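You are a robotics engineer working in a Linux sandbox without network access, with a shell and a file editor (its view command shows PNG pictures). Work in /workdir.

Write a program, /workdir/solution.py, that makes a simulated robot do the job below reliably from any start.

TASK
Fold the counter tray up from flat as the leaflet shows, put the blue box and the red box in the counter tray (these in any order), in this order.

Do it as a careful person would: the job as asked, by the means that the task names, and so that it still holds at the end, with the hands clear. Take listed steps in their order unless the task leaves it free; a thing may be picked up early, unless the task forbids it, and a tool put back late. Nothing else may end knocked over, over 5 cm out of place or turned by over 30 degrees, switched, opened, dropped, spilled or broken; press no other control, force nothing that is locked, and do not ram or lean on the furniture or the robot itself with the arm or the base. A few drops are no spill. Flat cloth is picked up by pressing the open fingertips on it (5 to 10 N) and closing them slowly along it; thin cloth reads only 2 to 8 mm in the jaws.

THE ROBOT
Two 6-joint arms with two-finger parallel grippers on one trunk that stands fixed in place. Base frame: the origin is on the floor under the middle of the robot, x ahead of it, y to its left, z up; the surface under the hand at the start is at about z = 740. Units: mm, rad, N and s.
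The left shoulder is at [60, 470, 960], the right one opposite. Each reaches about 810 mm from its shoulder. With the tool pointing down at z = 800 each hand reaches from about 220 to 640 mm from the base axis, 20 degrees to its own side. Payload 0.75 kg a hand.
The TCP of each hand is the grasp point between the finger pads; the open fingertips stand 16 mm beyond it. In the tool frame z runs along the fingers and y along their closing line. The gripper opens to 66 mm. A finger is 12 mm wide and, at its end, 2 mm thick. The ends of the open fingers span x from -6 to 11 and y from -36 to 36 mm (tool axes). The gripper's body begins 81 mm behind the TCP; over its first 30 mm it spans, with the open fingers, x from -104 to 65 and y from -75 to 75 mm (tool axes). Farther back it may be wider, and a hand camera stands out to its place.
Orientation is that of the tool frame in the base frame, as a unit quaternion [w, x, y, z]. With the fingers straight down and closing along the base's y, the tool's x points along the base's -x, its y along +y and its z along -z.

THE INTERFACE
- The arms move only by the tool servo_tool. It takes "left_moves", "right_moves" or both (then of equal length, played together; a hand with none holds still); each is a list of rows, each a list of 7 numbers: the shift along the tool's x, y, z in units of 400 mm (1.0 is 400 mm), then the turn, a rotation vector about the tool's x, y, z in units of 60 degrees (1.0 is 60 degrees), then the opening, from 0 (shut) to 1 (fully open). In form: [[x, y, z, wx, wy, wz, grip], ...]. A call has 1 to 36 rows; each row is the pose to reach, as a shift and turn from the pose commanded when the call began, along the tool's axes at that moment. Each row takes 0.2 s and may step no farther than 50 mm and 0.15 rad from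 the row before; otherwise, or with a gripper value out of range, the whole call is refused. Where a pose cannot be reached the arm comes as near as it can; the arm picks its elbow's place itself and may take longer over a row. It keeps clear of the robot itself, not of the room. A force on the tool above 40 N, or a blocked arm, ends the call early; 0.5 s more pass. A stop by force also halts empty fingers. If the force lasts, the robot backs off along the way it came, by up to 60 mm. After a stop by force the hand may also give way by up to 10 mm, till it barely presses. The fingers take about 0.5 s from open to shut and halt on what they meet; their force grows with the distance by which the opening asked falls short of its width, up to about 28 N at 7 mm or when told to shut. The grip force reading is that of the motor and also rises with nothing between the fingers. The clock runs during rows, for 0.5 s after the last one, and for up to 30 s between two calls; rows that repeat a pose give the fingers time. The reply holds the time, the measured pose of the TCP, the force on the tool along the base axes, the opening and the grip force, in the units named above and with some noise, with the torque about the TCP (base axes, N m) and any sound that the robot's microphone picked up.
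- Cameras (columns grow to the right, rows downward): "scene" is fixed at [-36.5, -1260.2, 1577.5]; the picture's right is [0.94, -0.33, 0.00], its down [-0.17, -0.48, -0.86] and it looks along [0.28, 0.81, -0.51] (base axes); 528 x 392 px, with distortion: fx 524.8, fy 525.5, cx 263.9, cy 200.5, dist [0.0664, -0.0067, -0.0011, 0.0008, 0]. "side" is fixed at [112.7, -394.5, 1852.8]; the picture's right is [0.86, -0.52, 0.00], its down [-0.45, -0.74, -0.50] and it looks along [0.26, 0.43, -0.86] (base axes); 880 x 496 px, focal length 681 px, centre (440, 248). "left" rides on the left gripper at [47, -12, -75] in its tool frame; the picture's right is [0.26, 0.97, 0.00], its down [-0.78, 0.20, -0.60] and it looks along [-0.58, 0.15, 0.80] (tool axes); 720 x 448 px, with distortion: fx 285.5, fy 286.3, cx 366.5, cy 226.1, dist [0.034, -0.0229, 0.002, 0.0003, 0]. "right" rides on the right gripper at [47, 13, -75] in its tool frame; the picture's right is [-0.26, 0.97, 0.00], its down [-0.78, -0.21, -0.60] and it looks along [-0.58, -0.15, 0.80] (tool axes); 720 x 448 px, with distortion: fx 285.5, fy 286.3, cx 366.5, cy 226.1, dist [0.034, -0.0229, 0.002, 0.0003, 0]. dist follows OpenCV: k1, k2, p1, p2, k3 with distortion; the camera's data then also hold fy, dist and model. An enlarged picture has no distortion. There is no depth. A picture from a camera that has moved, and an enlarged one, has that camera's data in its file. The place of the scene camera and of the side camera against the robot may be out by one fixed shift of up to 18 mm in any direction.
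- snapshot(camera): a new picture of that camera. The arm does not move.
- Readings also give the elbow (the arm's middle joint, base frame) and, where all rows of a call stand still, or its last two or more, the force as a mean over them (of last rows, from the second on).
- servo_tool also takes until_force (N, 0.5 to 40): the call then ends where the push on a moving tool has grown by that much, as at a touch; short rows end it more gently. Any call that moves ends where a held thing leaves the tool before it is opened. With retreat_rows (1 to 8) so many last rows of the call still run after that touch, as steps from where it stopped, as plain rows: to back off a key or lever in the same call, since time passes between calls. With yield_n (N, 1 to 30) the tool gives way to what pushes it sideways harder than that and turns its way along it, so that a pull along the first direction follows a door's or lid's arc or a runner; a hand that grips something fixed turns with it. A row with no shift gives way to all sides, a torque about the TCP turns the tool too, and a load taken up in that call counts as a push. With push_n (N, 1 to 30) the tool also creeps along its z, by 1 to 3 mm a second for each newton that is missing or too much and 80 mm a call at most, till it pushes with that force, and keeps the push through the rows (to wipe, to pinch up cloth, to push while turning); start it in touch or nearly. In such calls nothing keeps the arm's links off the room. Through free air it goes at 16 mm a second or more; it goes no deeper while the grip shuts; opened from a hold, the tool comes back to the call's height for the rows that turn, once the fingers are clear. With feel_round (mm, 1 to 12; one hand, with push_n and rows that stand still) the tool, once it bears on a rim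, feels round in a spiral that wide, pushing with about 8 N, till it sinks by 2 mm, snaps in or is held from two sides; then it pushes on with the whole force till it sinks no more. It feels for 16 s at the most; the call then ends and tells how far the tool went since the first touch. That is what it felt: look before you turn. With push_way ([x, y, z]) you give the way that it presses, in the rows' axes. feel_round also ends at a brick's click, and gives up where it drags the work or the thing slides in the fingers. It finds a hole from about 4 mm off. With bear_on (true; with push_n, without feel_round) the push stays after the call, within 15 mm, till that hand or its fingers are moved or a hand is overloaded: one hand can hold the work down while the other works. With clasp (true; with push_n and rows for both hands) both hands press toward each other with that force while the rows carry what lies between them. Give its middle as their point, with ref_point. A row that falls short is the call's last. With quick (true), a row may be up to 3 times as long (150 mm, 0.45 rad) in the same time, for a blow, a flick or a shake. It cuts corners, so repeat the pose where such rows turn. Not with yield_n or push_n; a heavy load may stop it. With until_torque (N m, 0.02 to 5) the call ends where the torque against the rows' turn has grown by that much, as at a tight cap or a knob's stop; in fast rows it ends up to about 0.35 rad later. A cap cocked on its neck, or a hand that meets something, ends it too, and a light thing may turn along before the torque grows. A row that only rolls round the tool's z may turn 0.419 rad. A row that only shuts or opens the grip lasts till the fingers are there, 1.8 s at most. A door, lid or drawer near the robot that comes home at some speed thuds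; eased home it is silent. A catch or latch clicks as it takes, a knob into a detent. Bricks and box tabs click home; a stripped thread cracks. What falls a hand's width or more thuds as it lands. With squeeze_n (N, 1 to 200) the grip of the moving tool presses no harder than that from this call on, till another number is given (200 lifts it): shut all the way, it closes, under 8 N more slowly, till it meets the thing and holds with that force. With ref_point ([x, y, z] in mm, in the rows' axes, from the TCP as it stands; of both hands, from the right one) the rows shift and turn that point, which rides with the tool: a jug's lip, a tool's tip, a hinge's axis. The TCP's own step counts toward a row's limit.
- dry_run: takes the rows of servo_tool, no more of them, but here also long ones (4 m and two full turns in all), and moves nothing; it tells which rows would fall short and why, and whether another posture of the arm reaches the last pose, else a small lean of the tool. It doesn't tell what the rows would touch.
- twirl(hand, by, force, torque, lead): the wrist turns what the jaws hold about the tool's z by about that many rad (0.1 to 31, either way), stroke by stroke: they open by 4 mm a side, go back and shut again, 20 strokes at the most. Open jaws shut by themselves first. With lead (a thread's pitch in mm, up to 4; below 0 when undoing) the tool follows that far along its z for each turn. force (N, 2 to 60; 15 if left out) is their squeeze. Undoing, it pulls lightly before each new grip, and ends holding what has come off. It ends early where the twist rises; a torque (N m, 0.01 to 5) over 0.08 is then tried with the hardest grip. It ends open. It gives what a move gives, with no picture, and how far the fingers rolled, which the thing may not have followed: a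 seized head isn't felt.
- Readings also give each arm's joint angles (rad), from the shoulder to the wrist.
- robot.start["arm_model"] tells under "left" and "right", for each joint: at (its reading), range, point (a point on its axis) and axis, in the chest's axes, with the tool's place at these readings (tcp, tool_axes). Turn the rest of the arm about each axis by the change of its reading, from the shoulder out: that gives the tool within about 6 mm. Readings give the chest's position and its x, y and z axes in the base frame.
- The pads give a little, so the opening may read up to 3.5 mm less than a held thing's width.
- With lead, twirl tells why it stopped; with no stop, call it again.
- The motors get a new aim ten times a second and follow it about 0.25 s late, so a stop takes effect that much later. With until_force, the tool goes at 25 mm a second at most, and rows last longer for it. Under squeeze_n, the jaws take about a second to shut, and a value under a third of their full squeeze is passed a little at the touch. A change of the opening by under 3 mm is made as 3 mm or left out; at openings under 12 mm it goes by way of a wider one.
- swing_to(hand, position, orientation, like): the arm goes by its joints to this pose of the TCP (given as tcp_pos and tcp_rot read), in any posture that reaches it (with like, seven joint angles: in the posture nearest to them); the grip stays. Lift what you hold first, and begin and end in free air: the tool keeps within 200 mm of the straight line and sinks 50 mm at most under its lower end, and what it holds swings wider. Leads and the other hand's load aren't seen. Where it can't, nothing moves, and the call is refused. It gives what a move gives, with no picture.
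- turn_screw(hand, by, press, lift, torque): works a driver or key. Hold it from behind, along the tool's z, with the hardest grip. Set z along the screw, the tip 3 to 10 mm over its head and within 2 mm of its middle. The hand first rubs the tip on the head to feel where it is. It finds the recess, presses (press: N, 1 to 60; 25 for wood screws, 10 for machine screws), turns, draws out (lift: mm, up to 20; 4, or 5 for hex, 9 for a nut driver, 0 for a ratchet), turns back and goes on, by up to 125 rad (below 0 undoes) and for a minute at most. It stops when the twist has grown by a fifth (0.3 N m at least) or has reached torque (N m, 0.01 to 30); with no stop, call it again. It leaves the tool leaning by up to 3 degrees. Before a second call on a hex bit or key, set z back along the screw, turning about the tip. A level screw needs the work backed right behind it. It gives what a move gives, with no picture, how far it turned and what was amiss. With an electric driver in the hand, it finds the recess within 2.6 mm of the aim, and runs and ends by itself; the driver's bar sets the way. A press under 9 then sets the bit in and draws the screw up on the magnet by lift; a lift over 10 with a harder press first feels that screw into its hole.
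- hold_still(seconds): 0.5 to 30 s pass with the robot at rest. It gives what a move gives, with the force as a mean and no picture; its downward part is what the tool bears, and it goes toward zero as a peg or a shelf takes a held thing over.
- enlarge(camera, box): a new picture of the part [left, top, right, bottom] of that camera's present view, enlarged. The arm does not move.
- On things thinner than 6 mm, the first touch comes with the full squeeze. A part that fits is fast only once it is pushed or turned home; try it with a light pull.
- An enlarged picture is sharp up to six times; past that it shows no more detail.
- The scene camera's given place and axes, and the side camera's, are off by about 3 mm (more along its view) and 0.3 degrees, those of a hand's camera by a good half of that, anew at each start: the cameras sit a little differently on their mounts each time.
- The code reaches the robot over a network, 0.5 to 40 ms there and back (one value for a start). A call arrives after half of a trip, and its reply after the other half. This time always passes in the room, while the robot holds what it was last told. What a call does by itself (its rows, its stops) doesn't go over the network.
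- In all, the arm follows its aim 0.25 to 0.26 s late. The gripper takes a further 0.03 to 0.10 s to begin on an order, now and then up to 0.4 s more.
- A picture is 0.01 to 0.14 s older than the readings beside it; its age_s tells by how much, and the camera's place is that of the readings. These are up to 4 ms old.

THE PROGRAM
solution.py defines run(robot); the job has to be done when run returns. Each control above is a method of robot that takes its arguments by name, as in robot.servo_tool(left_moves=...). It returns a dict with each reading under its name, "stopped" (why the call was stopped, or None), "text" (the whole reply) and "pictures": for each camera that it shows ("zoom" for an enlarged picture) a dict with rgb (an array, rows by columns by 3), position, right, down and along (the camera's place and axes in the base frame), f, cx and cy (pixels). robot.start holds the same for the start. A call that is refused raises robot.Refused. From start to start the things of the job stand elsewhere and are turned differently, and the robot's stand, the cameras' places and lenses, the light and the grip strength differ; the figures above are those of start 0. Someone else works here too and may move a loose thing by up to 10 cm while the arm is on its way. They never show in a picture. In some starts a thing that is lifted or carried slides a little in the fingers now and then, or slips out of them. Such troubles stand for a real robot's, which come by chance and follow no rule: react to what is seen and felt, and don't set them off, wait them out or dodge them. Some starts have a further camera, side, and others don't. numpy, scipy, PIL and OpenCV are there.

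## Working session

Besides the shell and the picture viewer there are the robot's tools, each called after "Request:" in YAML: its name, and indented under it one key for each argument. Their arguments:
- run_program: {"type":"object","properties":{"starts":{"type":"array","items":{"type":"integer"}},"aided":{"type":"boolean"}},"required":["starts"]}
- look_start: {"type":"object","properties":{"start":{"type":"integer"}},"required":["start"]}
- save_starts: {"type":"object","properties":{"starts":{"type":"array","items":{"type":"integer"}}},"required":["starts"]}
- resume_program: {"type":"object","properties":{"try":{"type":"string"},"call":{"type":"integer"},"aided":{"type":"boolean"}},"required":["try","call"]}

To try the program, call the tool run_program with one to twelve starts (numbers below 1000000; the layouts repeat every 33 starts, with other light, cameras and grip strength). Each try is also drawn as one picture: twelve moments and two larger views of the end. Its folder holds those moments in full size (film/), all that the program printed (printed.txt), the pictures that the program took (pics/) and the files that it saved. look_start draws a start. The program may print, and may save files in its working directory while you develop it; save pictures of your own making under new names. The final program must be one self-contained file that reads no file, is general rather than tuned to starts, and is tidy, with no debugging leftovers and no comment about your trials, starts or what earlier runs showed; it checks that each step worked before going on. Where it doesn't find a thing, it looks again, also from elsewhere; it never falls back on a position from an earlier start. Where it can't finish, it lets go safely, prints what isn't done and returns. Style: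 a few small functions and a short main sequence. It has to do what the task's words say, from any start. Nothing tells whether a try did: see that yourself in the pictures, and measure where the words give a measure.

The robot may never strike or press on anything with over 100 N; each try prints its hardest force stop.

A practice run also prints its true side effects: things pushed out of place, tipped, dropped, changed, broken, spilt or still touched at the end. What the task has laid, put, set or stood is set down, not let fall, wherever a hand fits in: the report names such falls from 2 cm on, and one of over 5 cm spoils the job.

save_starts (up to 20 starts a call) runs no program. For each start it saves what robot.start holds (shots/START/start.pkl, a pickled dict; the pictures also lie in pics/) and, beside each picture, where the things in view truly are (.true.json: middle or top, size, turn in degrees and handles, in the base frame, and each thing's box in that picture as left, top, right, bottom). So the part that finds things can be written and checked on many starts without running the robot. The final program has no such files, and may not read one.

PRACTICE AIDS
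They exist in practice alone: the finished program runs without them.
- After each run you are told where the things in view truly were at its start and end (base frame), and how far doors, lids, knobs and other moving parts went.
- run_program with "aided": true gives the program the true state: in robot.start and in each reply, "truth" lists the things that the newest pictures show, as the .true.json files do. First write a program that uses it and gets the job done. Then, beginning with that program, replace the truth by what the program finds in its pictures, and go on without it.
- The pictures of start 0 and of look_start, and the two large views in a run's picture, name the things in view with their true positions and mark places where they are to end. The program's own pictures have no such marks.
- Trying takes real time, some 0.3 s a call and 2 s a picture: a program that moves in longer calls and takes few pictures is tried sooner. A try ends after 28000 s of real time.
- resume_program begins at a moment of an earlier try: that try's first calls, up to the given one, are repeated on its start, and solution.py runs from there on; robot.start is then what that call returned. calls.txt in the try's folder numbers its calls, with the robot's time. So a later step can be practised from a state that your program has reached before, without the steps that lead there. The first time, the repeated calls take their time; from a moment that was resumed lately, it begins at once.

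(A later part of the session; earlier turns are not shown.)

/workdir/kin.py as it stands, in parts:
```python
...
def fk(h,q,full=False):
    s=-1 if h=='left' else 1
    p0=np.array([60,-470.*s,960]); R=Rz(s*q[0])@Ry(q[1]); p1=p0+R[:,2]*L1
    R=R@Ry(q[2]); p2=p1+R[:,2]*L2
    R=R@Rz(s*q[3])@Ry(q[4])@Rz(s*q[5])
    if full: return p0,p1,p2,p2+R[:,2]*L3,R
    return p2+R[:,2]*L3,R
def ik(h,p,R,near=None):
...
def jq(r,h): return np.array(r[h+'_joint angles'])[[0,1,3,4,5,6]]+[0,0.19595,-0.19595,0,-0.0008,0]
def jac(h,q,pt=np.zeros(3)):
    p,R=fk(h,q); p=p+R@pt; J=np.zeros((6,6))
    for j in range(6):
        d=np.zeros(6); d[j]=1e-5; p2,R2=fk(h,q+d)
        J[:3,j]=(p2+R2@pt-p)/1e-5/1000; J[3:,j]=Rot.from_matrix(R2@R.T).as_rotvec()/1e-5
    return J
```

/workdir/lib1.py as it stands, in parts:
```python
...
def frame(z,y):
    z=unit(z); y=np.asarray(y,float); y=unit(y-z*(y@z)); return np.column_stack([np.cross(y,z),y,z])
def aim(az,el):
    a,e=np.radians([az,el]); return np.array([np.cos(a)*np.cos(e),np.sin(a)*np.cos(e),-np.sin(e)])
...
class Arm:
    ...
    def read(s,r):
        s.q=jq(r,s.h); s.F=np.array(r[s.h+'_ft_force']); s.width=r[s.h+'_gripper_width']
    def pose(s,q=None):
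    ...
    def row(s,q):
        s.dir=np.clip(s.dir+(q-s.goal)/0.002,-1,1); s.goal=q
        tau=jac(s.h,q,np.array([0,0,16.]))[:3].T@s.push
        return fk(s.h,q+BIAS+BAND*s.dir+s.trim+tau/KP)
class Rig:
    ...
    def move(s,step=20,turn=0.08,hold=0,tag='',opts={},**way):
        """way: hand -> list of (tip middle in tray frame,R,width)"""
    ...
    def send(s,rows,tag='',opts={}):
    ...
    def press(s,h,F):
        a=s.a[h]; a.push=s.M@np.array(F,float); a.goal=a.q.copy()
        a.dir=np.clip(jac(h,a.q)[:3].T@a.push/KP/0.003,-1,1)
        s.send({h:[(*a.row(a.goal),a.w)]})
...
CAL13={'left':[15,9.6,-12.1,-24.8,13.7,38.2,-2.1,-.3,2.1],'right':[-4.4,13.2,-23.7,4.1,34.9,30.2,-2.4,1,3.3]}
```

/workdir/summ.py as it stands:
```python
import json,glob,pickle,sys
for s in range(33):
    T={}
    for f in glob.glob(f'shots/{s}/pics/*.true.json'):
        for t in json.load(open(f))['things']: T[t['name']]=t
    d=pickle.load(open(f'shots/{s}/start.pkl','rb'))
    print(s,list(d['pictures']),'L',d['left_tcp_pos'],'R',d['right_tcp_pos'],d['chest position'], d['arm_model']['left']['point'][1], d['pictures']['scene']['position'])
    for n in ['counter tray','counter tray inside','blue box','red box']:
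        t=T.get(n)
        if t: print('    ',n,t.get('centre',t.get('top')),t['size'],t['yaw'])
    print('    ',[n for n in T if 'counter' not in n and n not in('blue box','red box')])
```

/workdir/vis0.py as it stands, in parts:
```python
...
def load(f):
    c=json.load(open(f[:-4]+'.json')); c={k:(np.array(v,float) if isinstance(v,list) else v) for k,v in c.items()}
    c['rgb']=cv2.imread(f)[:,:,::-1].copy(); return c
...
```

View /workdir/start0/pics/000_side.png

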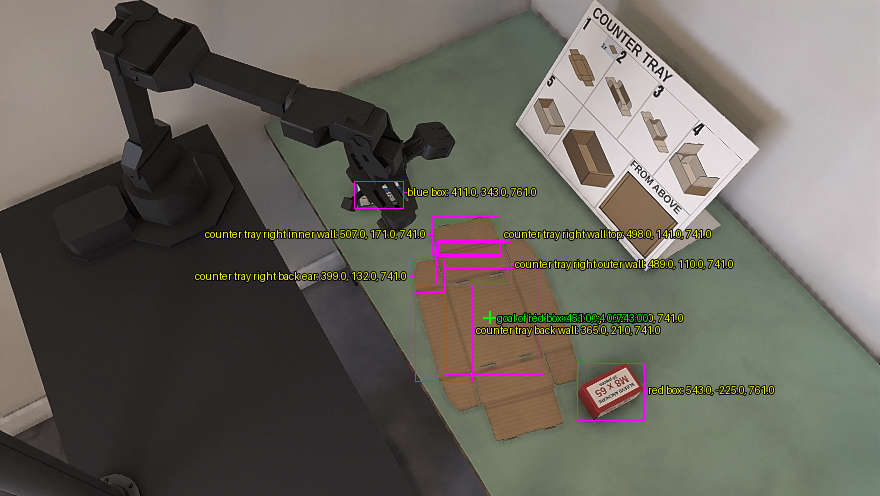

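```bash
cd /workdir; python3 summ.py; ls runs/013_start13 runs/013_start13/*; cat runs/013_start13/printed.txt; cat runs/012_start13/printed.txt; cat e4.py
```

```text
0 ['scene', 'right', 'left', 'side'] L [327.5, 133.7, 1014.7] R [335.6, -704.3, 985.6] [0.1, 0.1, 959.8] [60.0, 470.0, 0.0] [  -36.5 -1260.2  1577.5]
     counter tray [455.0, -5.0, 741.0] [181.0, 128.0, 3.0] 74.0
     counter tray inside [451.0, -4.0, 743.0] [137.0, 101.0] 74.0
     blue box [411.0, 343.0, 761.0] [90.0, 52.0, 42.0] 160.0
     red box [543.0, -225.0, 761.0] [90.0, 52.0, 42.0] 176.0
     ['long anchor bolt', 'long slit sleeve', 'drilled bolt holder']
1 ['scene', 'right', 'left', 'side'] L [405.1, 338.0, 975.1] R [352.6, -25.5, 973.8] [0.1, 0.1, 960.1] [60.0, 470.0, 0.0] [ 226.9  166.3 1771.5]
     counter tray [350.0, 149.0, 741.0] [181.0, 128.0, 3.0] 149.0
     counter tray inside [348.0, 146.0, 743.0] [137.0, 101.0] 149.0
     blue box [322.0, 463.0, 761.0] [90.0, 52.0, 42.0] -70.0
     red box [533.0, -144.0, 761.0] [90.0, 52.0, 42.0] 95.0
     []
2 ['scene', 'right', 'left', 'side'] L [369.5, 424.6, 1040.1] R [289.3, -11.4, 945.9] [0.0, -0.1, 959.9] [60.0, 470.0, 0.0] [ 800.1 -533.7 1362.9]
     counter tray [469.0, 240.0, 741.0] [181.0, 128.0, 3.0] -71.0
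     counter tray inside [473.0, 241.0, 743.0] [137.0, 101.0] -71.0
     blue box [346.0, 512.0, 761.0] [90.0, 52.0, 42.0] 79.0
     red box [437.0, -149.0, 761.0] [90.0, 52.0, 42.0] 74.0
     []
3 ['scene', 'right', 'left', 'side'] L [391.6, 385.9, 1045.5] R [403.1, -581.0, 933.9] [-0.1, 0.0, 960.0] [60.0, 470.0, 0.0] [ -78.9 -372.  1721.4]
     counter tray [556.0, 286.0, 741.0] [181.0, 128.0, 3.0] -96.0
     counter tray inside [560.0, 285.0, 743.0] [137.0, 101.0] -96.0
     blue box [371.0, 305.0, 761.0] [90.0, 52.0, 42.0] -116.0
     red box [478.0, 9.0, 761.0] [90.0, 52.0, 42.0] -144.0
     ['long anchor bolt', 'long slit sleeve', 'drilled bolt holder']
4 ['scene', 'right', 'left', 'side'] L [372.1, 286.0, 983.5] R [342.2, -90.2, 1021.8] [0.0, -0.1, 960.0] [60.0, 470.0, 0.0] [-391.2 -416.3 2298.7]
     counter tray [444.0, 81.0, 741.0] [181.0, 128.0, 3.0] -128.0
     counter tray inside [447.0, 79.0, 743.0] [137.0, 101.0] -128.0
     blue box [380.0, 409.0, 761.0] [90.0, 52.0, 42.0] 35.0
     red box [491.0, -256.0, 761.0] [90.0, 52.0, 42.0] 62.0
     []
5 ['scene', 'right', 'left', 'side'] L [349.4, 330.3, 973.1] R [289.7, -4.8, 945.4] [-0.0, -0.2, 960.2] [60.0, 470.0, 0.0] [ 730.4 -333.4 1511.8]
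     counter tray [362.0, 149.0, 741.0] [181.0, 128.0, 3.0] -90.0
     counter tray inside [366.0, 149.0, 743.0] [137.0, 101.0] -90.0
     blue box [452.0, 384.0, 761.0] [90.0, 52.0, 42.0] -43.0
     red box [370.0, -232.0, 761.0] [90.0, 52.0, 42.0] 8.0
     []
6 ['scene', 'right', 'left', 'side'] L [358.1, 216.3, 1039.4] R [331.5, -125.0, 1039.1] [-0.0, 0.1, 960.0] [60.0, 470.0, 0.0] [-226.7 -381.8 1912. ]
     counter tray [449.0, 15.0, 741.0] [181.0, 128.0, 3.0] -72.0
     counter tray inside [452.0, 16.0, 743.0] [137.0, 101.0] -72.0
     blue box [433.0, 398.0, 761.0] [90.0, 52.0, 42.0] -167.0
     red box [557.0, -317.0, 761.0] [90.0, 52.0, 42.0] -23.0
     []
7 ['scene', 'right', 'left', 'side'] L [349.3, 230.7, 1067.9] R [286.3, -47.7, 1055.4] [0.0, 0.1, 960.0] [60.0, 470.0, 0.0] [ 233.2 -551.3 1507.4]
     counter tray [396.0, 39.0, 741.0] [181.0, 128.0, 3.0] -49.0
     counter tray inside [399.0, 41.0, 743.0] [137.0, 101.0] -49.0
     blue box [349.0, 474.0, 761.0] [90.0, 52.0, 42.0] 72.0
     red box [315.0, -180.0, 761.0] [90.0, 52.0, 42.0] 179.0
     []
8 ['scene', 'right', 'left', 'side'] L [374.1, 292.7, 997.4] R [289.0, -8.2, 945.2] [-0.2, -0.0, 960.1] [60.0, 470.0, 0.0] [ 763.3 -276.2 1557.1]
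     counter tray [462.0, 147.0, 741.0] [181.0, 128.0, 3.0] 83.0
     counter tray inside [458.0, 147.0, 743.0] [137.0, 101.0] 83.0
     blue box [542.0, 441.0, 761.0] [90.0, 52.0, 42.0] 130.0
     red box [352.0, -191.0, 761.0] [90.0, 52.0, 42.0] -32.0
     []
9 ['scene', 'right', 'left', 'side'] L [326.6, 331.6, 1045.2] R [290.4, -0.9, 1058.3] [-0.0, 0.1, 959.9] [60.0, 470.0, 0.0] [ 764.7 -635.3 1768.9]
     counter tray [406.0, 126.0, 741.0] [181.0, 128.0, 3.0] -119.0
     counter tray inside [410.0, 124.0, 743.0] [137.0, 101.0] -119.0
     blue box [345.0, 405.0, 761.0] [90.0, 52.0, 42.0] 150.0
     red box [391.0, -178.0, 761.0] [90.0, 52.0, 42.0] -147.0
     []
10 ['scene', 'right', 'left', 'side'] L [437.5, 343.8, 994.8] R [343.9, -83.5, 998.0] [0.1, 0.1, 960.0] [60.0, 470.0, 0.0] [ -84.1  343.  1579.2]
     counter tray [391.0, 109.0, 741.0] [181.0, 128.0, 3.0] 137.0
     counter tray inside [388.0, 106.0, 743.0] [137.0, 101.0] 137.0
     blue box [294.0, 371.0, 761.0] [90.0, 52.0, 42.0] -160.0
     red box [415.0, -224.0, 761.0] [90.0, 52.0, 42.0] -150.0
     []
11 ['scene', 'right', 'left', 'side'] L [318.7, 153.5, 1058.6] R [335.8, -112.6, 1027.9] [-0.1, 0.0, 959.9] [60.0, 470.0, 0.0] [-270.  -688.3 2201.1]
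     counter tray [474.0, 38.0, 741.0] [181.0, 128.0, 3.0] -122.0
     counter tray inside [477.0, 36.0, 743.0] [137.0, 101.0] -122.0
     blue box [344.0, 326.0, 761.0] [90.0, 52.0, 42.0] 21.0
     red box [455.0, -217.0, 761.0] [90.0, 52.0, 42.0] 103.0
     []
12 ['scene', 'right', 'left', 'side'] L [444.6, 309.0, 1032.4] R [343.4, -86.1, 1019.8] [0.0, 0.0, 960.1] [60.0, 470.0, 0.0] [-153.3  385.5 1471.4]
     counter tray [418.0, 82.0, 741.0] [181.0, 128.0, 3.0] -136.0
     counter tray inside [420.0, 79.0, 743.0] [137.0, 101.0] -136.0
     blue box [425.0, 295.0, 761.0] [90.0, 52.0, 42.0] -10.0
     red box [369.0, -266.0, 761.0] [90.0, 52.0, 42.0] -115.0
     []
13 ['scene', 'right', 'left', 'side'] L [358.8, 215.9, 1057.1] R [395.9, -133.8, 966.8] [0.1, 0.1, 960.0] [60.0, 470.0, 0.0] [  -8.2 -395.6 1569.9]
     counter tray [451.0, 4.0, 741.0] [181.0, 128.0, 3.0] -77.0
     counter tray inside [455.0, 5.0, 743.0] [137.0, 101.0] -77.0
     blue box [276.0, 392.0, 761.0] [90.0, 52.0, 42.0] -19.0
     red box [354.0, -208.0, 761.0] [90.0, 52.0, 42.0] 110.0
     []
14 ['scene', 'right', 'left', 'side'] L [353.4, 224.1, 1051.7] R [344.0, -83.9, 1001.0] [-0.2, -0.0, 959.9] [60.0, 470.0, 0.0] [ 460.4 -456.5 1601.5]
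     counter tray [480.0, 129.0, 741.0] [181.0, 128.0, 3.0] -97.0
     counter tray inside [484.0, 129.0, 743.0] [137.0, 101.0] -97.0
     blue box [433.0, 442.0, 761.0] [90.0, 52.0, 42.0] -161.0
     red box [540.0, -268.0, 761.0] [90.0, 52.0, 42.0] 170.0
     []
15 ['scene', 'right', 'left', 'side'] L [324.8, 141.8, 1029.7] R [328.3, -131.4, 1026.9] [0.0, -0.0, 960.1] [60.0, 470.0, 0.0] [ 130.4 -642.4 1343.8]
     counter tray [395.0, 1.0, 741.0] [181.0, 128.0, 3.0] 25.0
     counter tray inside [394.0, 4.0, 743.0] [137.0, 101.0] 25.0
     blue box [288.0, 273.0, 761.0] [90.0, 52.0, 42.0] -26.0
     red box [391.0, -230.0, 761.0] [90.0, 52.0, 42.0] 1.0
     []
16 ['scene', 'right', 'left', 'side'] L [353.3, 223.8, 1064.7] R [284.7, -56.2, 1044.6] [0.1, -0.0, 960.1] [60.0, 470.0, 0.0] [ 789.3 -598.7 1321.7]
     counter tray [422.0, 142.0, 741.0] [181.0, 128.0, 3.0] -100.0
     counter tray inside [426.0, 141.0, 743.0] [137.0, 101.0] -100.0
     blue box [613.0, 374.0, 761.0] [90.0, 52.0, 42.0] -96.0
     red box [383.0, -259.0, 761.0] [90.0, 52.0, 42.0] -78.0
     []
17 ['scene', 'right', 'left', 'side'] L [403.4, 415.1, 983.3] R [289.4, 11.0, 994.2] [-0.1, 0.1, 960.0] [60.0, 470.0, 0.0] [-221.6 -372.9 1878.5]
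     counter tray [329.0, 140.0, 741.0] [181.0, 128.0, 3.0] 83.0
     counter tray inside [325.0, 141.0, 743.0] [137.0, 101.0] 83.0
     blue box [258.0, 401.0, 761.0] [90.0, 52.0, 42.0] 125.0
     red box [280.0, -125.0, 761.0] [90.0, 52.0, 42.0] 102.0
     []
18 ['scene', 'right', 'left', 'side'] L [395.0, 314.6, 1068.3] R [348.9, -58.5, 999.0] [-0.0, 0.1, 960.0] [60.0, 470.0, 0.0] [ 244.4 -522.7 1481.1]
     counter tray [468.0, 145.0, 741.0] [181.0, 128.0, 3.0] 18.0
     counter tray inside [467.0, 149.0, 743.0] [137.0, 101.0] 18.0
     blue box [398.0, 352.0, 761.0] [90.0, 52.0, 42.0] -119.0
     red box [487.0, -161.0, 761.0] [90.0, 52.0, 42.0] -133.0
     []
19 ['scene', 'right', 'left', 'side'] L [365.1, 354.9, 1055.5] R [288.3, -30.0, 1018.7] [-0.0, 0.1, 960.1] [60.0, 470.0, 0.0] [  75.4 -805.6 1570.7]
     counter tray [516.0, 163.0, 741.0] [181.0, 128.0, 3.0] -114.0
     counter tray inside [520.0, 161.0, 743.0] [137.0, 101.0] -114.0
     blue box [518.0, 437.0, 761.0] [90.0, 52.0, 42.0] -79.0
     red box [401.0, -163.0, 761.0] [90.0, 52.0, 42.0] 52.0
     []
20 ['scene', 'right', 'left', 'side'] L [395.7, 312.8, 1012.8] R [289.2, 6.3, 946.0] [0.0, -0.2, 960.0] [60.0, 470.0, 0.0] [ 659.4 -473.3 1458.5]
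     counter tray [416.0, 170.0, 741.0] [181.0, 128.0, 3.0] 112.0
     counter tray inside [412.0, 169.0, 743.0] [137.0, 101.0] 112.0
     blue box [398.0, 446.0, 761.0] [90.0, 52.0, 42.0] -45.0
     red box [381.0, -185.0, 761.0] [90.0, 52.0, 42.0] -154.0
     []
21 ['scene', 'right', 'left', 'side'] L [354.0, 222.5, 1023.8] R [282.4, -67.4, 1069.5] [-0.0, 0.1, 960.1] [60.0, 470.0, 0.0] [ -94.1 -862.5 1477.9]
     counter tray [482.0, 87.0, 741.0] [181.0, 128.0, 3.0] 72.0
     counter tray inside [478.0, 88.0, 743.0] [137.0, 101.0] 72.0
     blue box [341.0, 361.0, 761.0] [90.0, 52.0, 42.0] 49.0
     red box [344.0, -196.0, 761.0] [90.0, 52.0, 42.0] 30.0
     []
22 ['scene', 'right', 'left', 'side'] L [369.2, 337.5, 1048.9] R [290.0, 4.7, 1048.8] [0.1, 0.1, 959.9] [60.0, 470.0, 0.0] [ 328.1 -442.4 1531.9]
     counter tray [406.0, 130.0, 741.0] [181.0, 128.0, 3.0] -17.0
     counter tray inside [408.0, 134.0, 743.0] [137.0, 101.0] -17.0
     blue box [348.0, 454.0, 761.0] [90.0, 52.0, 42.0] -139.0
     red box [592.0, -130.0, 761.0] [90.0, 52.0, 42.0] 13.0
     []
23 ['scene', 'right', 'left', 'side'] L [356.5, 217.9, 1015.7] R [349.6, -54.4, 988.6] [-0.0, 0.1, 960.0] [60.0, 470.0, 0.0] [ 813.1 -275.  1547.9]
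     counter tray [436.0, 80.0, 741.0] [181.0, 128.0, 3.0] -112.0
     counter tray inside [439.0, 78.0, 743.0] [137.0, 101.0] -112.0
     blue box [372.0, 388.0, 761.0] [90.0, 52.0, 42.0] -127.0
     red box [326.0, -189.0, 761.0] [90.0, 52.0, 42.0] -124.0
     []
24 ['scene', 'right', 'left', 'side'] L [420.0, 306.0, 1049.4] R [350.7, -45.8, 986.7] [0.1, 0.1, 960.2] [60.0, 470.0, 0.0] [ 695.1 -255.7 1603.4]
     counter tray [381.0, 103.0, 741.0] [181.0, 128.0, 3.0] -108.0
     counter tray inside [385.0, 102.0, 743.0] [137.0, 101.0] -108.0
     blue box [322.0, 428.0, 761.0] [90.0, 52.0, 42.0] 93.0
     red box [443.0, -190.0, 761.0] [90.0, 52.0, 42.0] -158.0
     []
25 ['scene', 'right', 'left', 'side'] L [435.5, 390.2, 1018.8] R [349.9, -52.9, 1015.5] [0.1, -0.0, 960.0] [60.0, 470.0, 0.0] [ 749.2 -407.5 1499. ]
     counter tray [387.0, 105.0, 741.0] [181.0, 128.0, 3.0] 49.0
     counter tray inside [384.0, 108.0, 743.0] [137.0, 101.0] 49.0
     blue box [412.0, 459.0, 761.0] [90.0, 52.0, 42.0] 32.0
     red box [521.0, -196.0, 761.0] [90.0, 52.0, 42.0] -141.0
     []
26 ['scene', 'right', 'left', 'side'] L [357.2, 218.3, 1030.0] R [341.7, -92.0, 1023.9] [-0.0, -0.2, 960.0] [60.0, 470.0, 0.0] [ 285.4 -711.6 1352.6]
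     counter tray [444.0, 53.0, 741.0] [181.0, 128.0, 3.0] 64.0
     counter tray inside [440.0, 54.0, 743.0] [137.0, 101.0] 64.0
     blue box [419.0, 303.0, 761.0] [90.0, 52.0, 42.0] -178.0
     red box [320.0, -213.0, 761.0] [90.0, 52.0, 42.0] -172.0
     []
27 ['scene', 'right', 'left', 'side'] L [406.3, 404.2, 1070.5] R [289.5, -20.6, 1042.5] [-0.0, 0.1, 960.0] [60.0, 470.0, 0.0] [ 645.5 -506.3 1356.6]
     counter tray [349.0, 169.0, 741.0] [181.0, 128.0, 3.0] -85.0
     counter tray inside [353.0, 169.0, 743.0] [137.0, 101.0] -85.0
     blue box [537.0, 489.0, 761.0] [90.0, 52.0, 42.0] -95.0
     red box [437.0, -156.0, 761.0] [90.0, 52.0, 42.0] -99.0
     []
28 ['scene', 'right', 'left', 'side'] L [317.8, 157.5, 1027.3] R [325.8, -139.2, 1006.1] [-0.0, 0.1, 960.1] [60.0, 470.0, 0.0] [-100.1 -506.4 1826.5]
     counter tray [339.0, 25.0, 741.0] [181.0, 128.0, 3.0] 61.0
     counter tray inside [335.0, 27.0, 743.0] [137.0, 101.0] 61.0
     blue box [403.0, 298.0, 761.0] [90.0, 52.0, 42.0] -6.0
     red box [488.0, -201.0, 761.0] [90.0, 52.0, 42.0] 51.0
     []
29 ['scene', 'right', 'left', 'side'] L [372.7, 277.8, 977.5] R [289.4, -18.4, 1057.2] [0.3, -0.1, 959.9] [60.0, 470.0, 0.0] [ 397.2 -602.8 1340.3]
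     counter tray [397.0, 146.0, 741.0] [181.0, 128.0, 3.0] -24.0
     counter tray inside [399.0, 150.0, 743.0] [137.0, 101.0] -24.0
     blue box [581.0, 460.0, 761.0] [90.0, 52.0, 42.0] -42.0
     red box [394.0, -184.0, 761.0] [90.0, 52.0, 42.0] 132.0
     []
30 ['scene', 'right', 'left', 'side'] L [353.6, 223.5, 1066.3] R [341.1, -96.5, 1029.6] [-0.0, -0.1, 960.1] [60.0, 470.0, 0.0] [ 839.  500. 1536.]
     counter tray [435.0, 84.0, 741.0] [181.0, 128.0, 3.0] -123.0
     counter tray inside [439.0, 82.0, 743.0] [137.0, 101.0] -123.0
     blue box [396.0, 333.0, 761.0] [90.0, 52.0, 42.0] 179.0
     red box [506.0, -260.0, 761.0] [90.0, 52.0, 42.0] -96.0
     []
31 ['scene', 'right', 'left', 'side'] L [359.7, 213.8, 1046.1] R [347.7, -689.3, 962.3] [0.1, -0.1, 960.1] [60.0, 470.0, 0.0] [ 139.9 -819.4 1615.1]
     counter tray [393.0, 17.0, 741.0] [181.0, 128.0, 3.0] 85.0
     counter tray inside [389.0, 17.0, 743.0] [137.0, 101.0] 85.0
     blue box [496.0, 421.0, 761.0] [90.0, 52.0, 42.0] 148.0
     red box [563.0, -255.0, 761.0] [90.0, 52.0, 42.0] -28.0
     ['long anchor bolt', 'long slit sleeve', 'drilled bolt holder']
32 ['scene', 'right', 'left', 'side'] L [363.6, 330.5, 1051.0] R [289.8, -1.5, 1053.8] [0.0, -0.0, 960.0] [60.0, 470.0, 0.0] [ 331.3 -447.1 1533.4]
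     counter tray [421.0, 127.0, 741.0] [181.0, 128.0, 3.0] 66.0
     counter tray inside [417.0, 128.0, 743.0] [137.0, 101.0] 66.0
     blue box [322.0, 435.0, 761.0] [90.0, 52.0, 42.0] 168.0
     red box [542.0, -147.0, 761.0] [90.0, 52.0, 42.0] -150.0
     []
runs/013_start13/calls.txt
runs/013_start13/film.png
runs/013_start13/log.pkl
runs/013_start13/printed.txt
runs/013_start13/solution.py

runs/013_start13:
calls.txt
film
film.png
log.pkl
pics
printed.txt
solution.py

runs/013_start13/film:
00_0s.png
01_5s.png
02_5s.png
03_11s.png
04_17s.png
05_23s.png
06_23s.png
07_58s.png
08_63s.png
09_69s.png
10_69s.png
11_69s.png

runs/013_start13/pics:
000_left.json
000_left.png
000_right.json
000_right.png
000_scene.json
000_scene.png
000_side.json
000_side.png
016_zoom.json
016_zoom.png
033_zoom.json
033_zoom.png
037_zoom.json
037_zoom.png
 l [-82.1 142.5  -0.8] err [ 5.3  3.3 -1.1] F [-5. 14. 11.] N0 F0 L[0,0|0,-0,-0] R[0,0|0,0,-0] @[-1. -1.  2.] 13 t0
 l [-83.1 138.9   0.9] err [-1.1 -3.4  2. ] F [ 3. 13. -3.] N0 F0 L[2,0|0,-0,-0] R[0,0|0,0,-0] @[-3. -3.  2.] 14 t0
2 l [-85.5 138.    0.9] err [-2.2 -0.9 -2. ] F [ 1. 16. -6.] N0 F0 L[2,0|0,-0,-0] R[0,0|0,0,-0] @[-3. -3.  2.] 14 t0
4 l [-87.1 137.8   2.6] err [-4.1 -1.  -2.4] F [ 2. 13. -6.] N0 F0 L[3,0|0,-0,-0] R[0,0|0,0,-0] @[-3. -3.  2.] 14 t0
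7 l [-87.  136.8   7.1] err [-4.2 -1.9 -0.9] F [ 3.  9. -7.] N0 F0 L[8,0|0,-0,-0] R[0,0|0,0,-0] @[-3. -3.  2.] 14 t0
11 l [-89.6 130.1  16.2] err [-7.1 -7.6  4.5] F [-1.  1. -6.] N0 F0 L[0,0|0,-0,-0] R[0,0|0,0,-0] @[-3. -3.  2.] 14 t0
16 l [-90.5 126.8  21.8] err [-8.  -9.6  5.2] F [-0.  2. -5.] N0 F0 L[0,0|0,-0,-0] R[0,0|0,0,-0] @[-3. -3.  2.] 14 t0
125 N0 F0 L[0,0|0,-0,-0] R[0,0|0,0,-0] @[-3. -3.  2.] 14 t0
50 N0 F0 L[0,0|0,-0,-0] R[0,0|0,0,-0] @[-3. -3.  2.] 14 t0
125 N0 F0 L[0,0|0,-0,-0] R[0,0|0,0,-0] @[-3. -3.  2.] 14 t0
50 N0 F0 L[0,0|0,-0,-0] R[0,0|0,0,-0] @[-3. -3.  2.] 14 t0
125 N0 F0 L[0,0|0,-0,-0] R[0,0|0,0,-0] @[-3. -3.  2.] 14 t0
50 N0 F0 L[0,0|0,-0,-0] R[0,0|0,0,-0] @[-3. -4.  2.] 14 t0
145 N0 F0 L[0,0|0,-0,-0] R[0,0|0,0,-0] @[-3. -4.  2.] 14 t0
 l [-85.5  50.3  18.9] err [ 1.6  0.  -1.3] F [-4.  7.  4.] N0 F0 L[0,0|0,-0,-0] R[0,0|0,0,-0] @[-3. -4.  2.] 14 t0
 l [-86.3  50.2  12.3] err [ 0.9 -0.  -1.8] F [-2.  4.  4.] N0 F0 L[0,0|0,-0,-0] R[0,0|0,0,-0] @[-3. -4.  2.] 14 t0
 l [-86.3  49.9   7. ] err [ 0.8 -0.3 -2. ] F [-3.  6.  5.] N0 F0 L[0,0|0,-0,-0] R[0,0|0,0,-0] @[-3. -4.  2.] 14 t0
 l [-86.2  50.1   3.6] err [ 0.9 -0.1 -1.5] F [-3.  6.  5.] N0 F0 L[0,0|0,-0,-0] R[0,0|0,0,-0] @[-3. -4.  2.] 14 t0
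 l [-85.8  48.9   2.8] err [ 1.2 -1.1  0.7] F [-2.  5.  6.] N0 F0 L[0,0|0,-0,-0] R[0,0|0,0,-0] @[-3. -4.  2.] 14 t0
70 N0 F0 L[0,0|0,-0,-0] R[0,-0|0,0,-0] @[-3. -4.  2.] 14 t0
 l [-82.2 143.2  -1.2] err [ 5.2  3.9 -1.4] F [-5. 15. 10.] N0 F0 L[0,0|0,-0,-0] R[0,0|0,0,-0] @[-1. -1.  2.] 13 t0
 l [-85.5 138.9   1. ] err [-3.6 -4.   2.4] F [ 1. 12. -2.] N0 F0 L[1,0|0,-0,-0] R[0,0|0,0,-0] @[-2. -3.  2.] 14 t0
2 l [-88.4 138.2   0.8] err [-2.7 -0.8 -2.2] F [ 2. 15. -7.] N0 F0 L[1,0|0,-0,-0] R[0,0|0,0,-0] @[-3. -2.  2.] 14 t0
4 l [-89.2 137.7   2.8] err [-3.9 -1.3 -2.3] F [ 3. 13. -6.] N0 F0 L[3,0|0,-0,-0] R[0,0|0,0,-0] @[-3. -2.  2.] 14 t0
7 l [-89.2 136.9   7.4] err [-3.8 -1.7 -0.6] F [ 2.  9. -6.] N0 F0 L[6,0|0,-0,-0] R[0,0|0,0,-0] @[-3. -3.  2.] 14 t0
11 l [-90.4 136.3  10.5] err [-5.2 -1.7 -1.5] F [ 0. 11. -6.] N0 F0 L[10,0|0,-0,-0] R[0,0|0,0,-0] @[-3. -3.  2.] 14 t0
16 l [-89.9 135.3  16.1] err [-4.6 -1.6 -1. ] F [-1. 13. -5.] N0 F0 L[15,0|0,-0,-0] R[0,0|0,0,-0] @[-3. -3.  2.] 14 t0
25 N0 F0 L[12,0|0,-0,-0] R[0,0|0,0,-0] @[-3. -3.  2.] 14 t0
   back N0 F0 L[-0,0|0,-0,-0] R[0,0|0,0,-0] @[-3. -4.  2.] 14 t0
45 N-0 F0 L[30,0|0,-0,-0] R[0,0|0,0,-0] @[-1. -6.  2.] 13 t0
   back N0 F0 L[3,0|0,-0,-0] R[0,0|0,0,-0] @[-1. -7.  2.] 13 t0
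70 N0 F0 L[56,0|0,-0,-0] R[0,0|0,0,-0] @[-1. -7.  2.] 13 t0
   back N0 F0 L[26,0|0,-0,-0] R[0,0|0,0,-0] @[-1. -7.  2.] 13 t0
95 N0 F0 L[79,0|0,-0,-0] R[0,0|0,0,-0] @[-1. -7.  2.] 13 t0
   back N0 F0 L[38,0|0,-0,-0] R[0,0|0,0,-0] @[-1. -7.  2.] 13 t0
120 N0 F0 L[107,0|0,-0,-0] R[0,0|0,0,-0] @[-1. -7.  2.] 13 t0
   back N0 F0 L[52,0|0,-0,-0] R[0,0|0,0,-0] @[-1. -7.  2.] 13 t0
145 N-0 F0 L[135,0|0,-0,-0] R[0,0|0,0,-0] @[-2. -7.  2.] 13 t0
   back N0 F0 L[68,0|0,-0,-0] R[0,0|0,0,-0] @[-2. -7.  2.] 13 t0
N0 F0 L[68,0|0,-0,-0] R[0,0|0,0,-0] @[-2. -7.  2.] 13 t0
def run(robot):
    G=Rig(robot,CAL13)
    H=frame(aim(75,50),aim(165,0))
    z=aim(-90,40); S=lambda x,y,zz,z=z:finger([x,y,zz],z,Z,66,-1)
    G.move(right=[([-25,-50,120],H,66)],left=[S(-87,160,100)])
    G.move(right=[([-25,-50,6],H,66)],left=[S(-87,160,10)])
    for f in (8,18): G.press('right',[0,0,-f])
    G.locate()
    G.move(left=[S(-87,160,20),S(-87,149,10),S(-87,149,0)])
    G.move(left=[S(-87,139,0)],step=3); G.show('left')
    G.press('left',[0,-7,-1]); G.show('left')
    p,R=G.tip('left')
    for zz in (2,4,7,11,16):
        G.move(left=[(p+[0,-zz*zz/118,zz],R,66)],step=2); G.show('left',zz)
    robot.enlarge(camera='left',box=[380,130,540,230])
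    G.a['left'].push*=0
    A=lambda d,r=45:S(-87,87.5+r*np.cos(np.radians(d)),1.5+r*np.sin(np.radians(d)))
    for d,b in ((25,2),(45,5),(70,15),(95,30),(120,45),(145,60)):
        G.move(left=[A(e) for e in np.linspace(d-25,d,4)[1 if d>25 else 2:]]); print(d,G.angles())
        G.move(left=[A(e) for e in np.linspace(d,b,6)]); print('   back',G.angles())
    G.note(robot.hold_still(seconds=20)); print(G.angles())
    G.pic()
```

```bash
cd /workdir; cat > an6.py <<'E'
from kin import *
import pickle,glob,sys
import matplotlib; matplotlib.use('Agg')
import matplotlib.pyplot as plt
np.set_printoptions(suppress=True,linewidth=200,precision=2)
E=[];T=[]
for d in sys.argv[1:]:
    for tag,r,cmd in pickle.load(open(d+'/log.pkl','rb')):
        if 'time' not in r: continue
        for h in('left','right'):
            q=jq(r,h); qc=ik(h,*cmd[h][0],q)
            E.append(qc-q); T.append(-jac(h,q).T@np.r_[r[h+'_ft_force'],r[h+'_torque']])
E=np.array(E);T=np.array(T)
f,ax=plt.subplots(2,3,figsize=(12,7))
for j in range(6):
    k=np.polyfit(E[:,j],T[:,j],1); print(j,k,np.std(T[:,j]-np.polyval(k,E[:,j])))
    ax.flat[j].plot(E[0::2,j]*1000,T[0::2,j],'b.',E[1::2,j]*1000,T[1::2,j],'r.'); ax.flat[j].grid()
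plt.tight_layout();plt.savefig('v/a.png',dpi=70)
E
python3 an6.py runs/01[0-3]_start13
```

```text
Traceback (most recent call last):
  File "/workdir/an6.py", line 3, in <module>
    import matplotlib; matplotlib.use('Agg')
    ^^^^^^^^^^^^^^^^^
ModuleNotFoundError: No module named 'matplotlib'
```

```bash
cd /workdir; sed -i '/matplotlib/d;/plt\./d;/ax.flat/d' an6.py; sed -i 's/print(j,k,/print(j,k,np.std(T[:,j]),/' an6.py; python3 an6.py runs/01[0-3]_start13; python3 an6.py runs/007*; sed -n 1,12p runs/013_start13/calls.txt | cut -c1-250; python3 -c "
import pickle
l=pickle.load(open('runs/013_start13/log.pkl','rb'))
print(l[8][1]['text']); 
for t in l[8][1]['truth']: print(t)
"
```

```text
0 [114.48   0.  ] 0.9536150992528555 0.5611676705180859
1 [206.9    0.52] 7.317822012093641 1.5907986834213597
2 [376.14  -0.67] 5.518495266208534 1.4503929720025035
3 [51.63 -0.4 ] 1.4669425644424987 0.441367623322291
4 [60.54  0.01] 0.8749527193826071 0.7029190998816911
5 [21.45  0.1 ] 0.37897384234206677 0.1858102759349491
1 5.0 s servo_tool
2 6.7 s servo_tool
3 7.5 s servo_tool
4 8.2 s servo_tool
5 9.3 s servo_tool
6 10.6 s servo_tool
7 11.3 s servo_tool
8 12.5 s servo_tool
9 13.4 s servo_tool
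10 14.3 s servo_tool
11 15.4 s servo_tool
12 16.5 s servo_tool
time: 13.4
left_tcp_pos: [343.5, 118.8, 780.0]
left_tcp_rot: [0.06, -0.108, 0.902, -0.413]
left_ft_force: [-1.3, 12.9, -6.0]
left_torque: [0.21, 0.12, -0.02]
left_gripper_width: 66.1
left_grip_force: 0.2
left_joint angles: [0.698, 0.536, 0.0, 2.217, 2.218, 0.576, -1.185]
left_elbow: [216.0, 338.9, 1188.0]
right_tcp_pos: [440.9, -73.4, 759.7]
right_tcp_rot: [0.245, -0.667, 0.675, 0.199]
right_ft_force: [3.8, 0.8, 27.8]
right_torque: [0.18, 1.17, 0.08]
right_gripper_width: 65.9
right_grip_force: 0.0
right_joint angles: [0.648, 0.768, 0.0, 1.599, 1.021, 0.536, -1.752]
right_elbow: [261.1, -318.1, 1134.2]
left joints allow a turn about the tool's z of: [1.745, -4.189]
chest position: [-0.3, 0.4, 960.0]
chest axes: [[1.0, 0.0, 0.0005], [0.0, 1.0, -0.0003], [-0.0005, 0.0003, 1.0]]
{'name': 'counter tray', 'centre': [450.0, 0.0, 742.0], 'size': [181.0, 128.0, 3.0], 'yaw': -76.0, 'tilt': 0, 'foot_top_z': [740.0, 743.0]}
{'name': 'blue box', 'centre': [276.0, 392.0, 761.0], 'size': [90.0, 52.0, 42.0], 'yaw': -19.0, 'tilt': 0, 'foot_top_z': [740.0, 782.0]}
{'name': 'counter tray inside', 'top': [454.0, 1.0, 743.0], 'size': [137.0, 101.0], 'yaw': -76.0}
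{'name': 'red box', 'centre': [354.0, -208.0, 761.0], 'size': [90.0, 52.0, 42.0], 'yaw': 110.0, 'tilt': 0, 'foot_top_z': [740.0, 782.0]}
{'name': 'counter tray left front ear', 'centre': [333.0, 90.0, 743.0], 'handles': [[331.0, 114.0, 744.0]], 'moves': 'turns', 'axis': [0.97, 0.24, 0.0], 'pivot': [338.0, 62.0, 742.0], 'now': 3.2, 'shut_open': [90.0, 0.0]}
{'name': 'counter tray right outer wall', 'centre': [479.0, -117.0, 742.0], 'moves': 'turns', 'axis': [-0.97, -0.24, 0.0], 'pivot': [472.0, -88.0, 742.0], 'now': 0.1, 'shut_open': [90.0, 0.0]}
{'name': 'counter tray right front ear', 'centre': [389.0, -135.0, 742.0], 'handles': [[399.0, -157.0, 742.0]], 'moves': 'turns', 'axis': [-0.97, -0.24, 0.0], 'pivot': [380.0, -108.0, 742.0], 'now': 0.0, 'shut_open': [90.0, 0.0]}
{'name': 'counter tray left wall top', 'centre': [413.0, 148.0, 742.0], 'moves': 'turns', 'axis': [0.97, 0.24, 0.0], 'pivot': [414.0, 144.0, 742.0], 'now': -0.0, 'shut_open': [90.0, 0.0]}
{'name': 'counter tray left outer wall', 'centre': [421.0, 116.0, 742.0], 'moves': 'turns', 'axis': [0.97, 0.24, 0.0], 'pivot': [428.0, 88.0, 742.0], 'now': 0.1, 'shut_open': [90.0, 0.0]}
{'name': 'counter tray right wall top', 'centre': [487.0, -148.0, 742.0], 'moves': 'turns', 'axis': [-0.97, -0.24, 0.0], 'pivot': [486.0, -145.0, 742.0], 'now': 0.0, 'shut_open': [90.0, 0.0]}
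{'name': 'counter tray front wall', 'centre': [360.0, -23.0, 742.0], 'moves': 'turns', 'axis': [-0.24, 0.97, 0.0], 'pivot': [388.0, -16.0, 741.0], 'now': 0.0, 'shut_open': [90.0, 0.0]}
{'name': 'counter tray left inner wall', 'centre': [405.0, 178.0, 742.0], 'handles': [[400.0, 199.0, 742.0]], 'moves': 'turns', 'axis': [0.97, 0.24, 0.0], 'pivot': [412.0, 151.0, 742.0], 'now': -0.0, 'shut_open': [90.0, 0.0]}
{'name': 'counter tray right inner wall', 'centre': [495.0, -179.0, 742.0], 'handles': [[500.0, -199.0, 742.0]], 'moves': 'turns', 'axis': [-0.97, -0.24, 0.0], 'pivot': [488.0, -151.0, 742.0], 'now': -0.0, 'shut_open': [90.0, 0.0]}
{'name': 'counter tray right back ear', 'centre': [567.0, -90.0, 742.0], 'handles': [[569.0, -114.0, 742.0]], 'moves': 'turns', 'axis': [-0.97, -0.24, 0.0], 'pivot': [562.0, -62.0, 742.0], 'now': 0.0, 'shut_open': [90.0, 0.0]}
{'name': 'counter tray back wall', 'centre': [540.0, 22.0, 742.0], 'moves': 'turns', 'axis': [0.24, -0.97, 0.0], 'pivot': [512.0, 15.0, 742.0], 'now': 0.0, 'shut_open': [90.0, 0.0]}
{'name': 'counter tray left back ear', 'centre': [511.0, 135.0, 742.0], 'handles': [[501.0, 156.0, 742.0]], 'moves': 'turns', 'axis': [0.97, 0.24, 0.0], 'pivot': [520.0, 107.0, 742.0], 'now': 0.0, 'shut_open': [90.0, 0.0]}Traceback (most recent call last):
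  File "/workdir/an6.py", line 9, in <module>
    q=jq(r,h); qc=ik(h,*cmd[h][0],q)
                  ~~^^^^^^^^^^^^^^^^
TypeError: ik() takes from 3 to 4 positional arguments but 5 were given
```

```bash
cd /workdir; cat > an7.py <<'E'
from kin import *
import pickle,glob,sys
np.set_printoptions(suppress=True,linewidth=200,precision=1)
for tag,r,cmd in pickle.load(open(sys.argv[1]+'/log.pkl','rb'))[:int(sys.argv[3])]:
    if 'time' not in r: continue
    h=sys.argv[2]
    q=jq(r,h); qc=ik(h,*cmd[h][0],q)
    print(' '.join('%4.0f'%x for x in (qc-q)*1000),'|',' '.join('%5.1f'%x for x in -jac(h,q).T@np.r_[r[h+'_ft_force'],r[h+'_torque']]),'|',cmd[h][2].round())
E
python3 an7.py runs/012_start13 left 26; echo; python3 an7.py runs/012_start13 right 9
```

```text
   3   11   13   18    5  -11 |   0.4   1.6   1.8  -0.3  -0.0   0.0 | [ 1.  1.  1.  1.  1. -1.]
  -2    5   -1   -3    6    2 |   0.0   0.7  -1.3   0.2   0.0  -0.0 | [ 1.  1. -1.  1.  1. -1.]
  -2    3   -1   -6    4    5 |   0.3   1.2  -0.4   0.1  -0.1   0.0 | [ 1.  1. -1.  1.  1. -1.]
  -2    3   -1   -6    4    5 |  -0.2   1.2  -0.8   0.3  -0.2   0.0 | [ 1.  1. -1.  1.  1. -1.]
   5   15   -7    3    7   -4 |  -0.0   0.9  -1.1   0.3  -0.0   0.0 | [ 1.  1. -1.  1.  1. -1.]
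  15   16  -10    6   -0    0 |   0.9   1.7  -3.8   0.6   0.2  -0.0 | [ 1.  1. -1.  1. -1.  1.]
  16  -20  -16    4   19    8 |   3.0  -3.2  -4.7   0.4   2.6   0.1 | [ 1. -1. -1.  1.  1.  0.]
  21  -34  -17   10   21    2 |   3.4  -5.4  -6.5   0.7   3.2   0.1 | [ 1. -1. -1.  1.  1.  1.]
  19  -34  -10   11   12   -2 |   3.4  -4.4  -5.1   0.4   2.7   0.1 | [ 1. -1. -1. -1. -1.  1.]
  19  -29   -7   12   10   -2 |   2.5  -3.9  -4.0   0.3   2.2   0.0 | [ 1. -1. -0. -1. -1.  1.]
  18  -32   -6   17    7   -3 |   2.1  -4.0  -4.9   0.5   2.1  -0.0 | [ 1. -1.  0. -1. -1.  1.]
  18  -29   -9   26   13  -14 |   2.2  -4.0  -5.6   0.6   2.2  -0.0 | [ 1. -1. -1. -1. -1.  1.]
   2  -29  -17    0    8   -4 |   1.5  -3.9  -6.0   0.8   2.0  -0.0 | [ 1. -1. -1. -1. -1.  1.]
  -3   18   -5   15   14  -23 |  -0.1   2.4  -2.4   0.4  -0.2  -0.1 | [-1.  1.  0.  1.  1. -1.]
  12  -16  -13   34   12  -32 |   1.0  -1.6  -6.7   1.0   1.2  -0.2 | [ 1. -1. -1. -1. -1.  1.]
   3   15    5    6   11   -6 |   0.8   1.4   0.9  -0.2   0.0   0.1 | [-1.  1.  1.  1.  1. -1.]
   4  -14   -7    2    6   -1 |   0.3  -1.8  -2.1   0.3   0.5  -0.0 | [ 1. -0. -1. -1. -1.  1.]
  -7   21    8   15   14  -20 |  -0.6   2.0   1.8  -0.2  -0.7   0.1 | [-1.  1.  1.  1.  1. -1.]
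   6   14   -6   17    2  -16 |  -0.3   1.2  -1.3   0.3  -0.4   0.0 | [ 1.  1. -1. -1. -1.  1.]
   3    4   18   14    2  -10 |  -0.3   1.2   0.9  -0.1  -0.3   0.0 | [-1.  1.  1.  1.  1. -1.]
   6    7    0   21    1  -12 |  -0.2   0.4  -2.1   0.3  -0.2  -0.0 | [ 1.  1. -1. -0. -1.  1.]
  -1    5   17    8   10  -10 |  -0.2   1.4   1.5  -0.2  -0.3   0.0 | [-1.  1.  1.  1.  1. -1.]
   6   13   -3   21    4  -20 |   0.5   1.6  -1.1   0.2  -0.2   0.0 | [ 1.  1. -1.  1. -1. -1.]
   1  -21    6   17    4  -16 |   0.6  -1.6   1.2  -0.3   0.7   0.0 | [-1. -1.  1.  1.  1. -1.]
   3  -12    1   15    0  -14 |   0.6  -1.1   0.1  -0.1   0.5  -0.0 | [-1. -1.  1.  1.  1. -1.]

  -1   13   -5    3   -2   -5 |  -1.4  -0.4  -2.8   0.4  -1.6   0.0 | [-1.  1. -1.  1.  1. -1.]
  -2   16   -6    7   -2  -13 |  -0.7   1.3  -2.2   0.3  -1.7  -0.0 | [-1.  1. -1.  1. -1. -1.]
  -6   32   24  -23   -9  -23 |  -0.0   9.2   4.9  -1.6  -0.7  -0.4 | [ 0.  1.  1. -1. -1.  0.]
  -5   58   31  -55   -9  -34 |  -0.4  14.4  11.5  -3.3   0.5  -0.9 | [ 0.  1.  1. -1. -1.  0.]
  -5   60   31  -55   -7  -34 |  -1.1  14.2  11.4  -3.3   0.4  -0.8 | [ 0.  1.  1. -1. -1.  0.]
  -5   62   28  -52   -6  -34 |  -0.1  15.0  10.5  -3.1   0.1  -0.9 | [ 0.  1.  1. -1. -1.  0.]
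   0   64   24  -45   -9  -32 |  -0.2  16.3   9.9  -2.9  -0.6  -0.8 | [ 0.  1.  1. -1. -1.  0.]
   0   65   24  -34   -9  -35 |   0.3  16.3   8.7  -2.5  -1.0  -0.7 | [ 0.  1.  1. -1. -1.  0.]
   0   65   24  -34   -9  -35 |   0.8  14.6   7.7  -2.4  -0.8  -0.8 | [ 0.  1.  1. -1. -1.  0.]
```

```bash
cd /workdir; cat > an6.py <<'E'
from kin import *
from lib0 import qmat
import pickle,glob,sys
np.set_printoptions(suppress=True,linewidth=200,precision=2)
A=[];B=[]
for d in sys.argv[1:]:
    prev={}
    for tag,r,cmd in pickle.load(open(d+'/log.pkl','rb')):
        if 'time' not in r: continue
        for h in('left','right'):
            pc,Rc=cmd[h][0] if len(cmd[h])==3 else cmd[h]
            if h in prev and np.allclose(prev[h],pc): continue
            prev[h]=pc
            q=jq(r,h); p,R=fk(h,q); J=jac(h,q); T=-J.T@np.r_[r[h+'_ft_force'],r[h+'_torque']]
            B.append(np.r_[pc-p,1000*Rot.from_matrix(Rc@R.T).as_rotvec()]); A.append(np.c_[J*T,J])
A=np.array(A);B=np.array(B); print(len(A))
for w in (0.01,.05,.2):
    W=np.array([1,1,1,w,w,w]); x=np.linalg.lstsq((A*W[:,None]).reshape(-1,12),(B*W).ravel(),rcond=None)[0]
    print(w,1000/x[:6],x[6:],B.std(0),(B-A@x).std(0))
E
python3 an6.py runs/01[0-3]_start13; python3 an6.py runs/007*
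```

```text
104
0.01 [3087.57  217.56 2162.32   32.65   46.68  -34.64] [-4.37  5.51 -0.09 -9.57 24.26 -4.56] [ 4.12  5.94 13.26 21.88 14.75 13.8 ] [ 2.02  2.12  2.66 12.11 10.78 12.63]
0.05 [ 923.74  208.01 1150.96   43.67   55.6  5246.39] [-3.08  3.81  0.01 -9.87 18.75 -1.34] [ 4.12  5.94 13.26 21.88 14.75 13.8 ] [ 1.97  2.08  2.77  9.52  9.45 10.38]
0.2 [302.42 187.47 630.83  99.62 110.38  19.7 ] [ 0.06 -0.17  1.32 -2.61  7.3  -1.59] [ 4.12  5.94 13.26 21.88 14.75 13.8 ] [1.82 2.05 3.29 4.73 6.99 6.52]
172
0.01 [-226.91  115.77 -161.84   23.92   52.47  -12.81] [ 0.52 -3.31  2.46 -3.57 -9.31 -0.13] [ 1.49  2.24  5.56  5.62 15.61  4.26] [ 1.81  2.47  2.54 10.45 17.08 19.96]
0.05 [-233.85  113.21 -179.     28.6    60.56  -20.61] [ 0.29 -2.59  1.61 -3.67 -7.66  0.16] [ 1.49  2.24  5.56  5.62 15.61  4.26] [ 1.83  2.42  2.62  9.3  15.87 17.07]
0.2 [-429.63  100.15 -312.08   81.48  298.93   21.97] [-0.02 -0.72 -0.25 -3.85 -4.23  1.24] [ 1.49  2.24  5.56  5.62 15.61  4.26] [2.52 2.45 3.12 5.28 8.97 6.61]
```

```bash
cd /workdir; cat > e6.py <<'E'
def run(robot):
    G=Rig(robot,CAL13)
    HR=frame(aim(75,55),aim(165,0)); HL=frame(aim(-80,75),aim(10,0))
    G.move(right=[([-25,-120,120],HR,66)],left=[([-25,150,120],HL,66)])
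    G.move(right=[([-25,-120,4],HR,66)],left=[([-25,150,4],HL,66)])
    for h in G.a:
        for f in (8,14): G.press(h,[0,0,-f])
    rng=np.random.default_rng(0)
    for i in range(40):
        rows={}
        for h,a in G.a.items():
            a.trim=rng.uniform(-1,1,6)*[.015,.012,.008,.02,.015,.03]; rows[h]=[(*a.row(a.goal),66)]*4
        G.send(rows,'id')
E
cat kin.py lib1.py e6.py > solution.py; python3 fake.py 13
```

```text
calls 46
left [ 0.7  0.3  1.3 -0.   0.5 -0.7] [0.7 0.9 1.7 0.3 1.6 0.7]
right [ 0.5  0.5  1.1 -0.   0.5 -1.8] [0.8 1.  1.5 1.  1.4 0.7]
```

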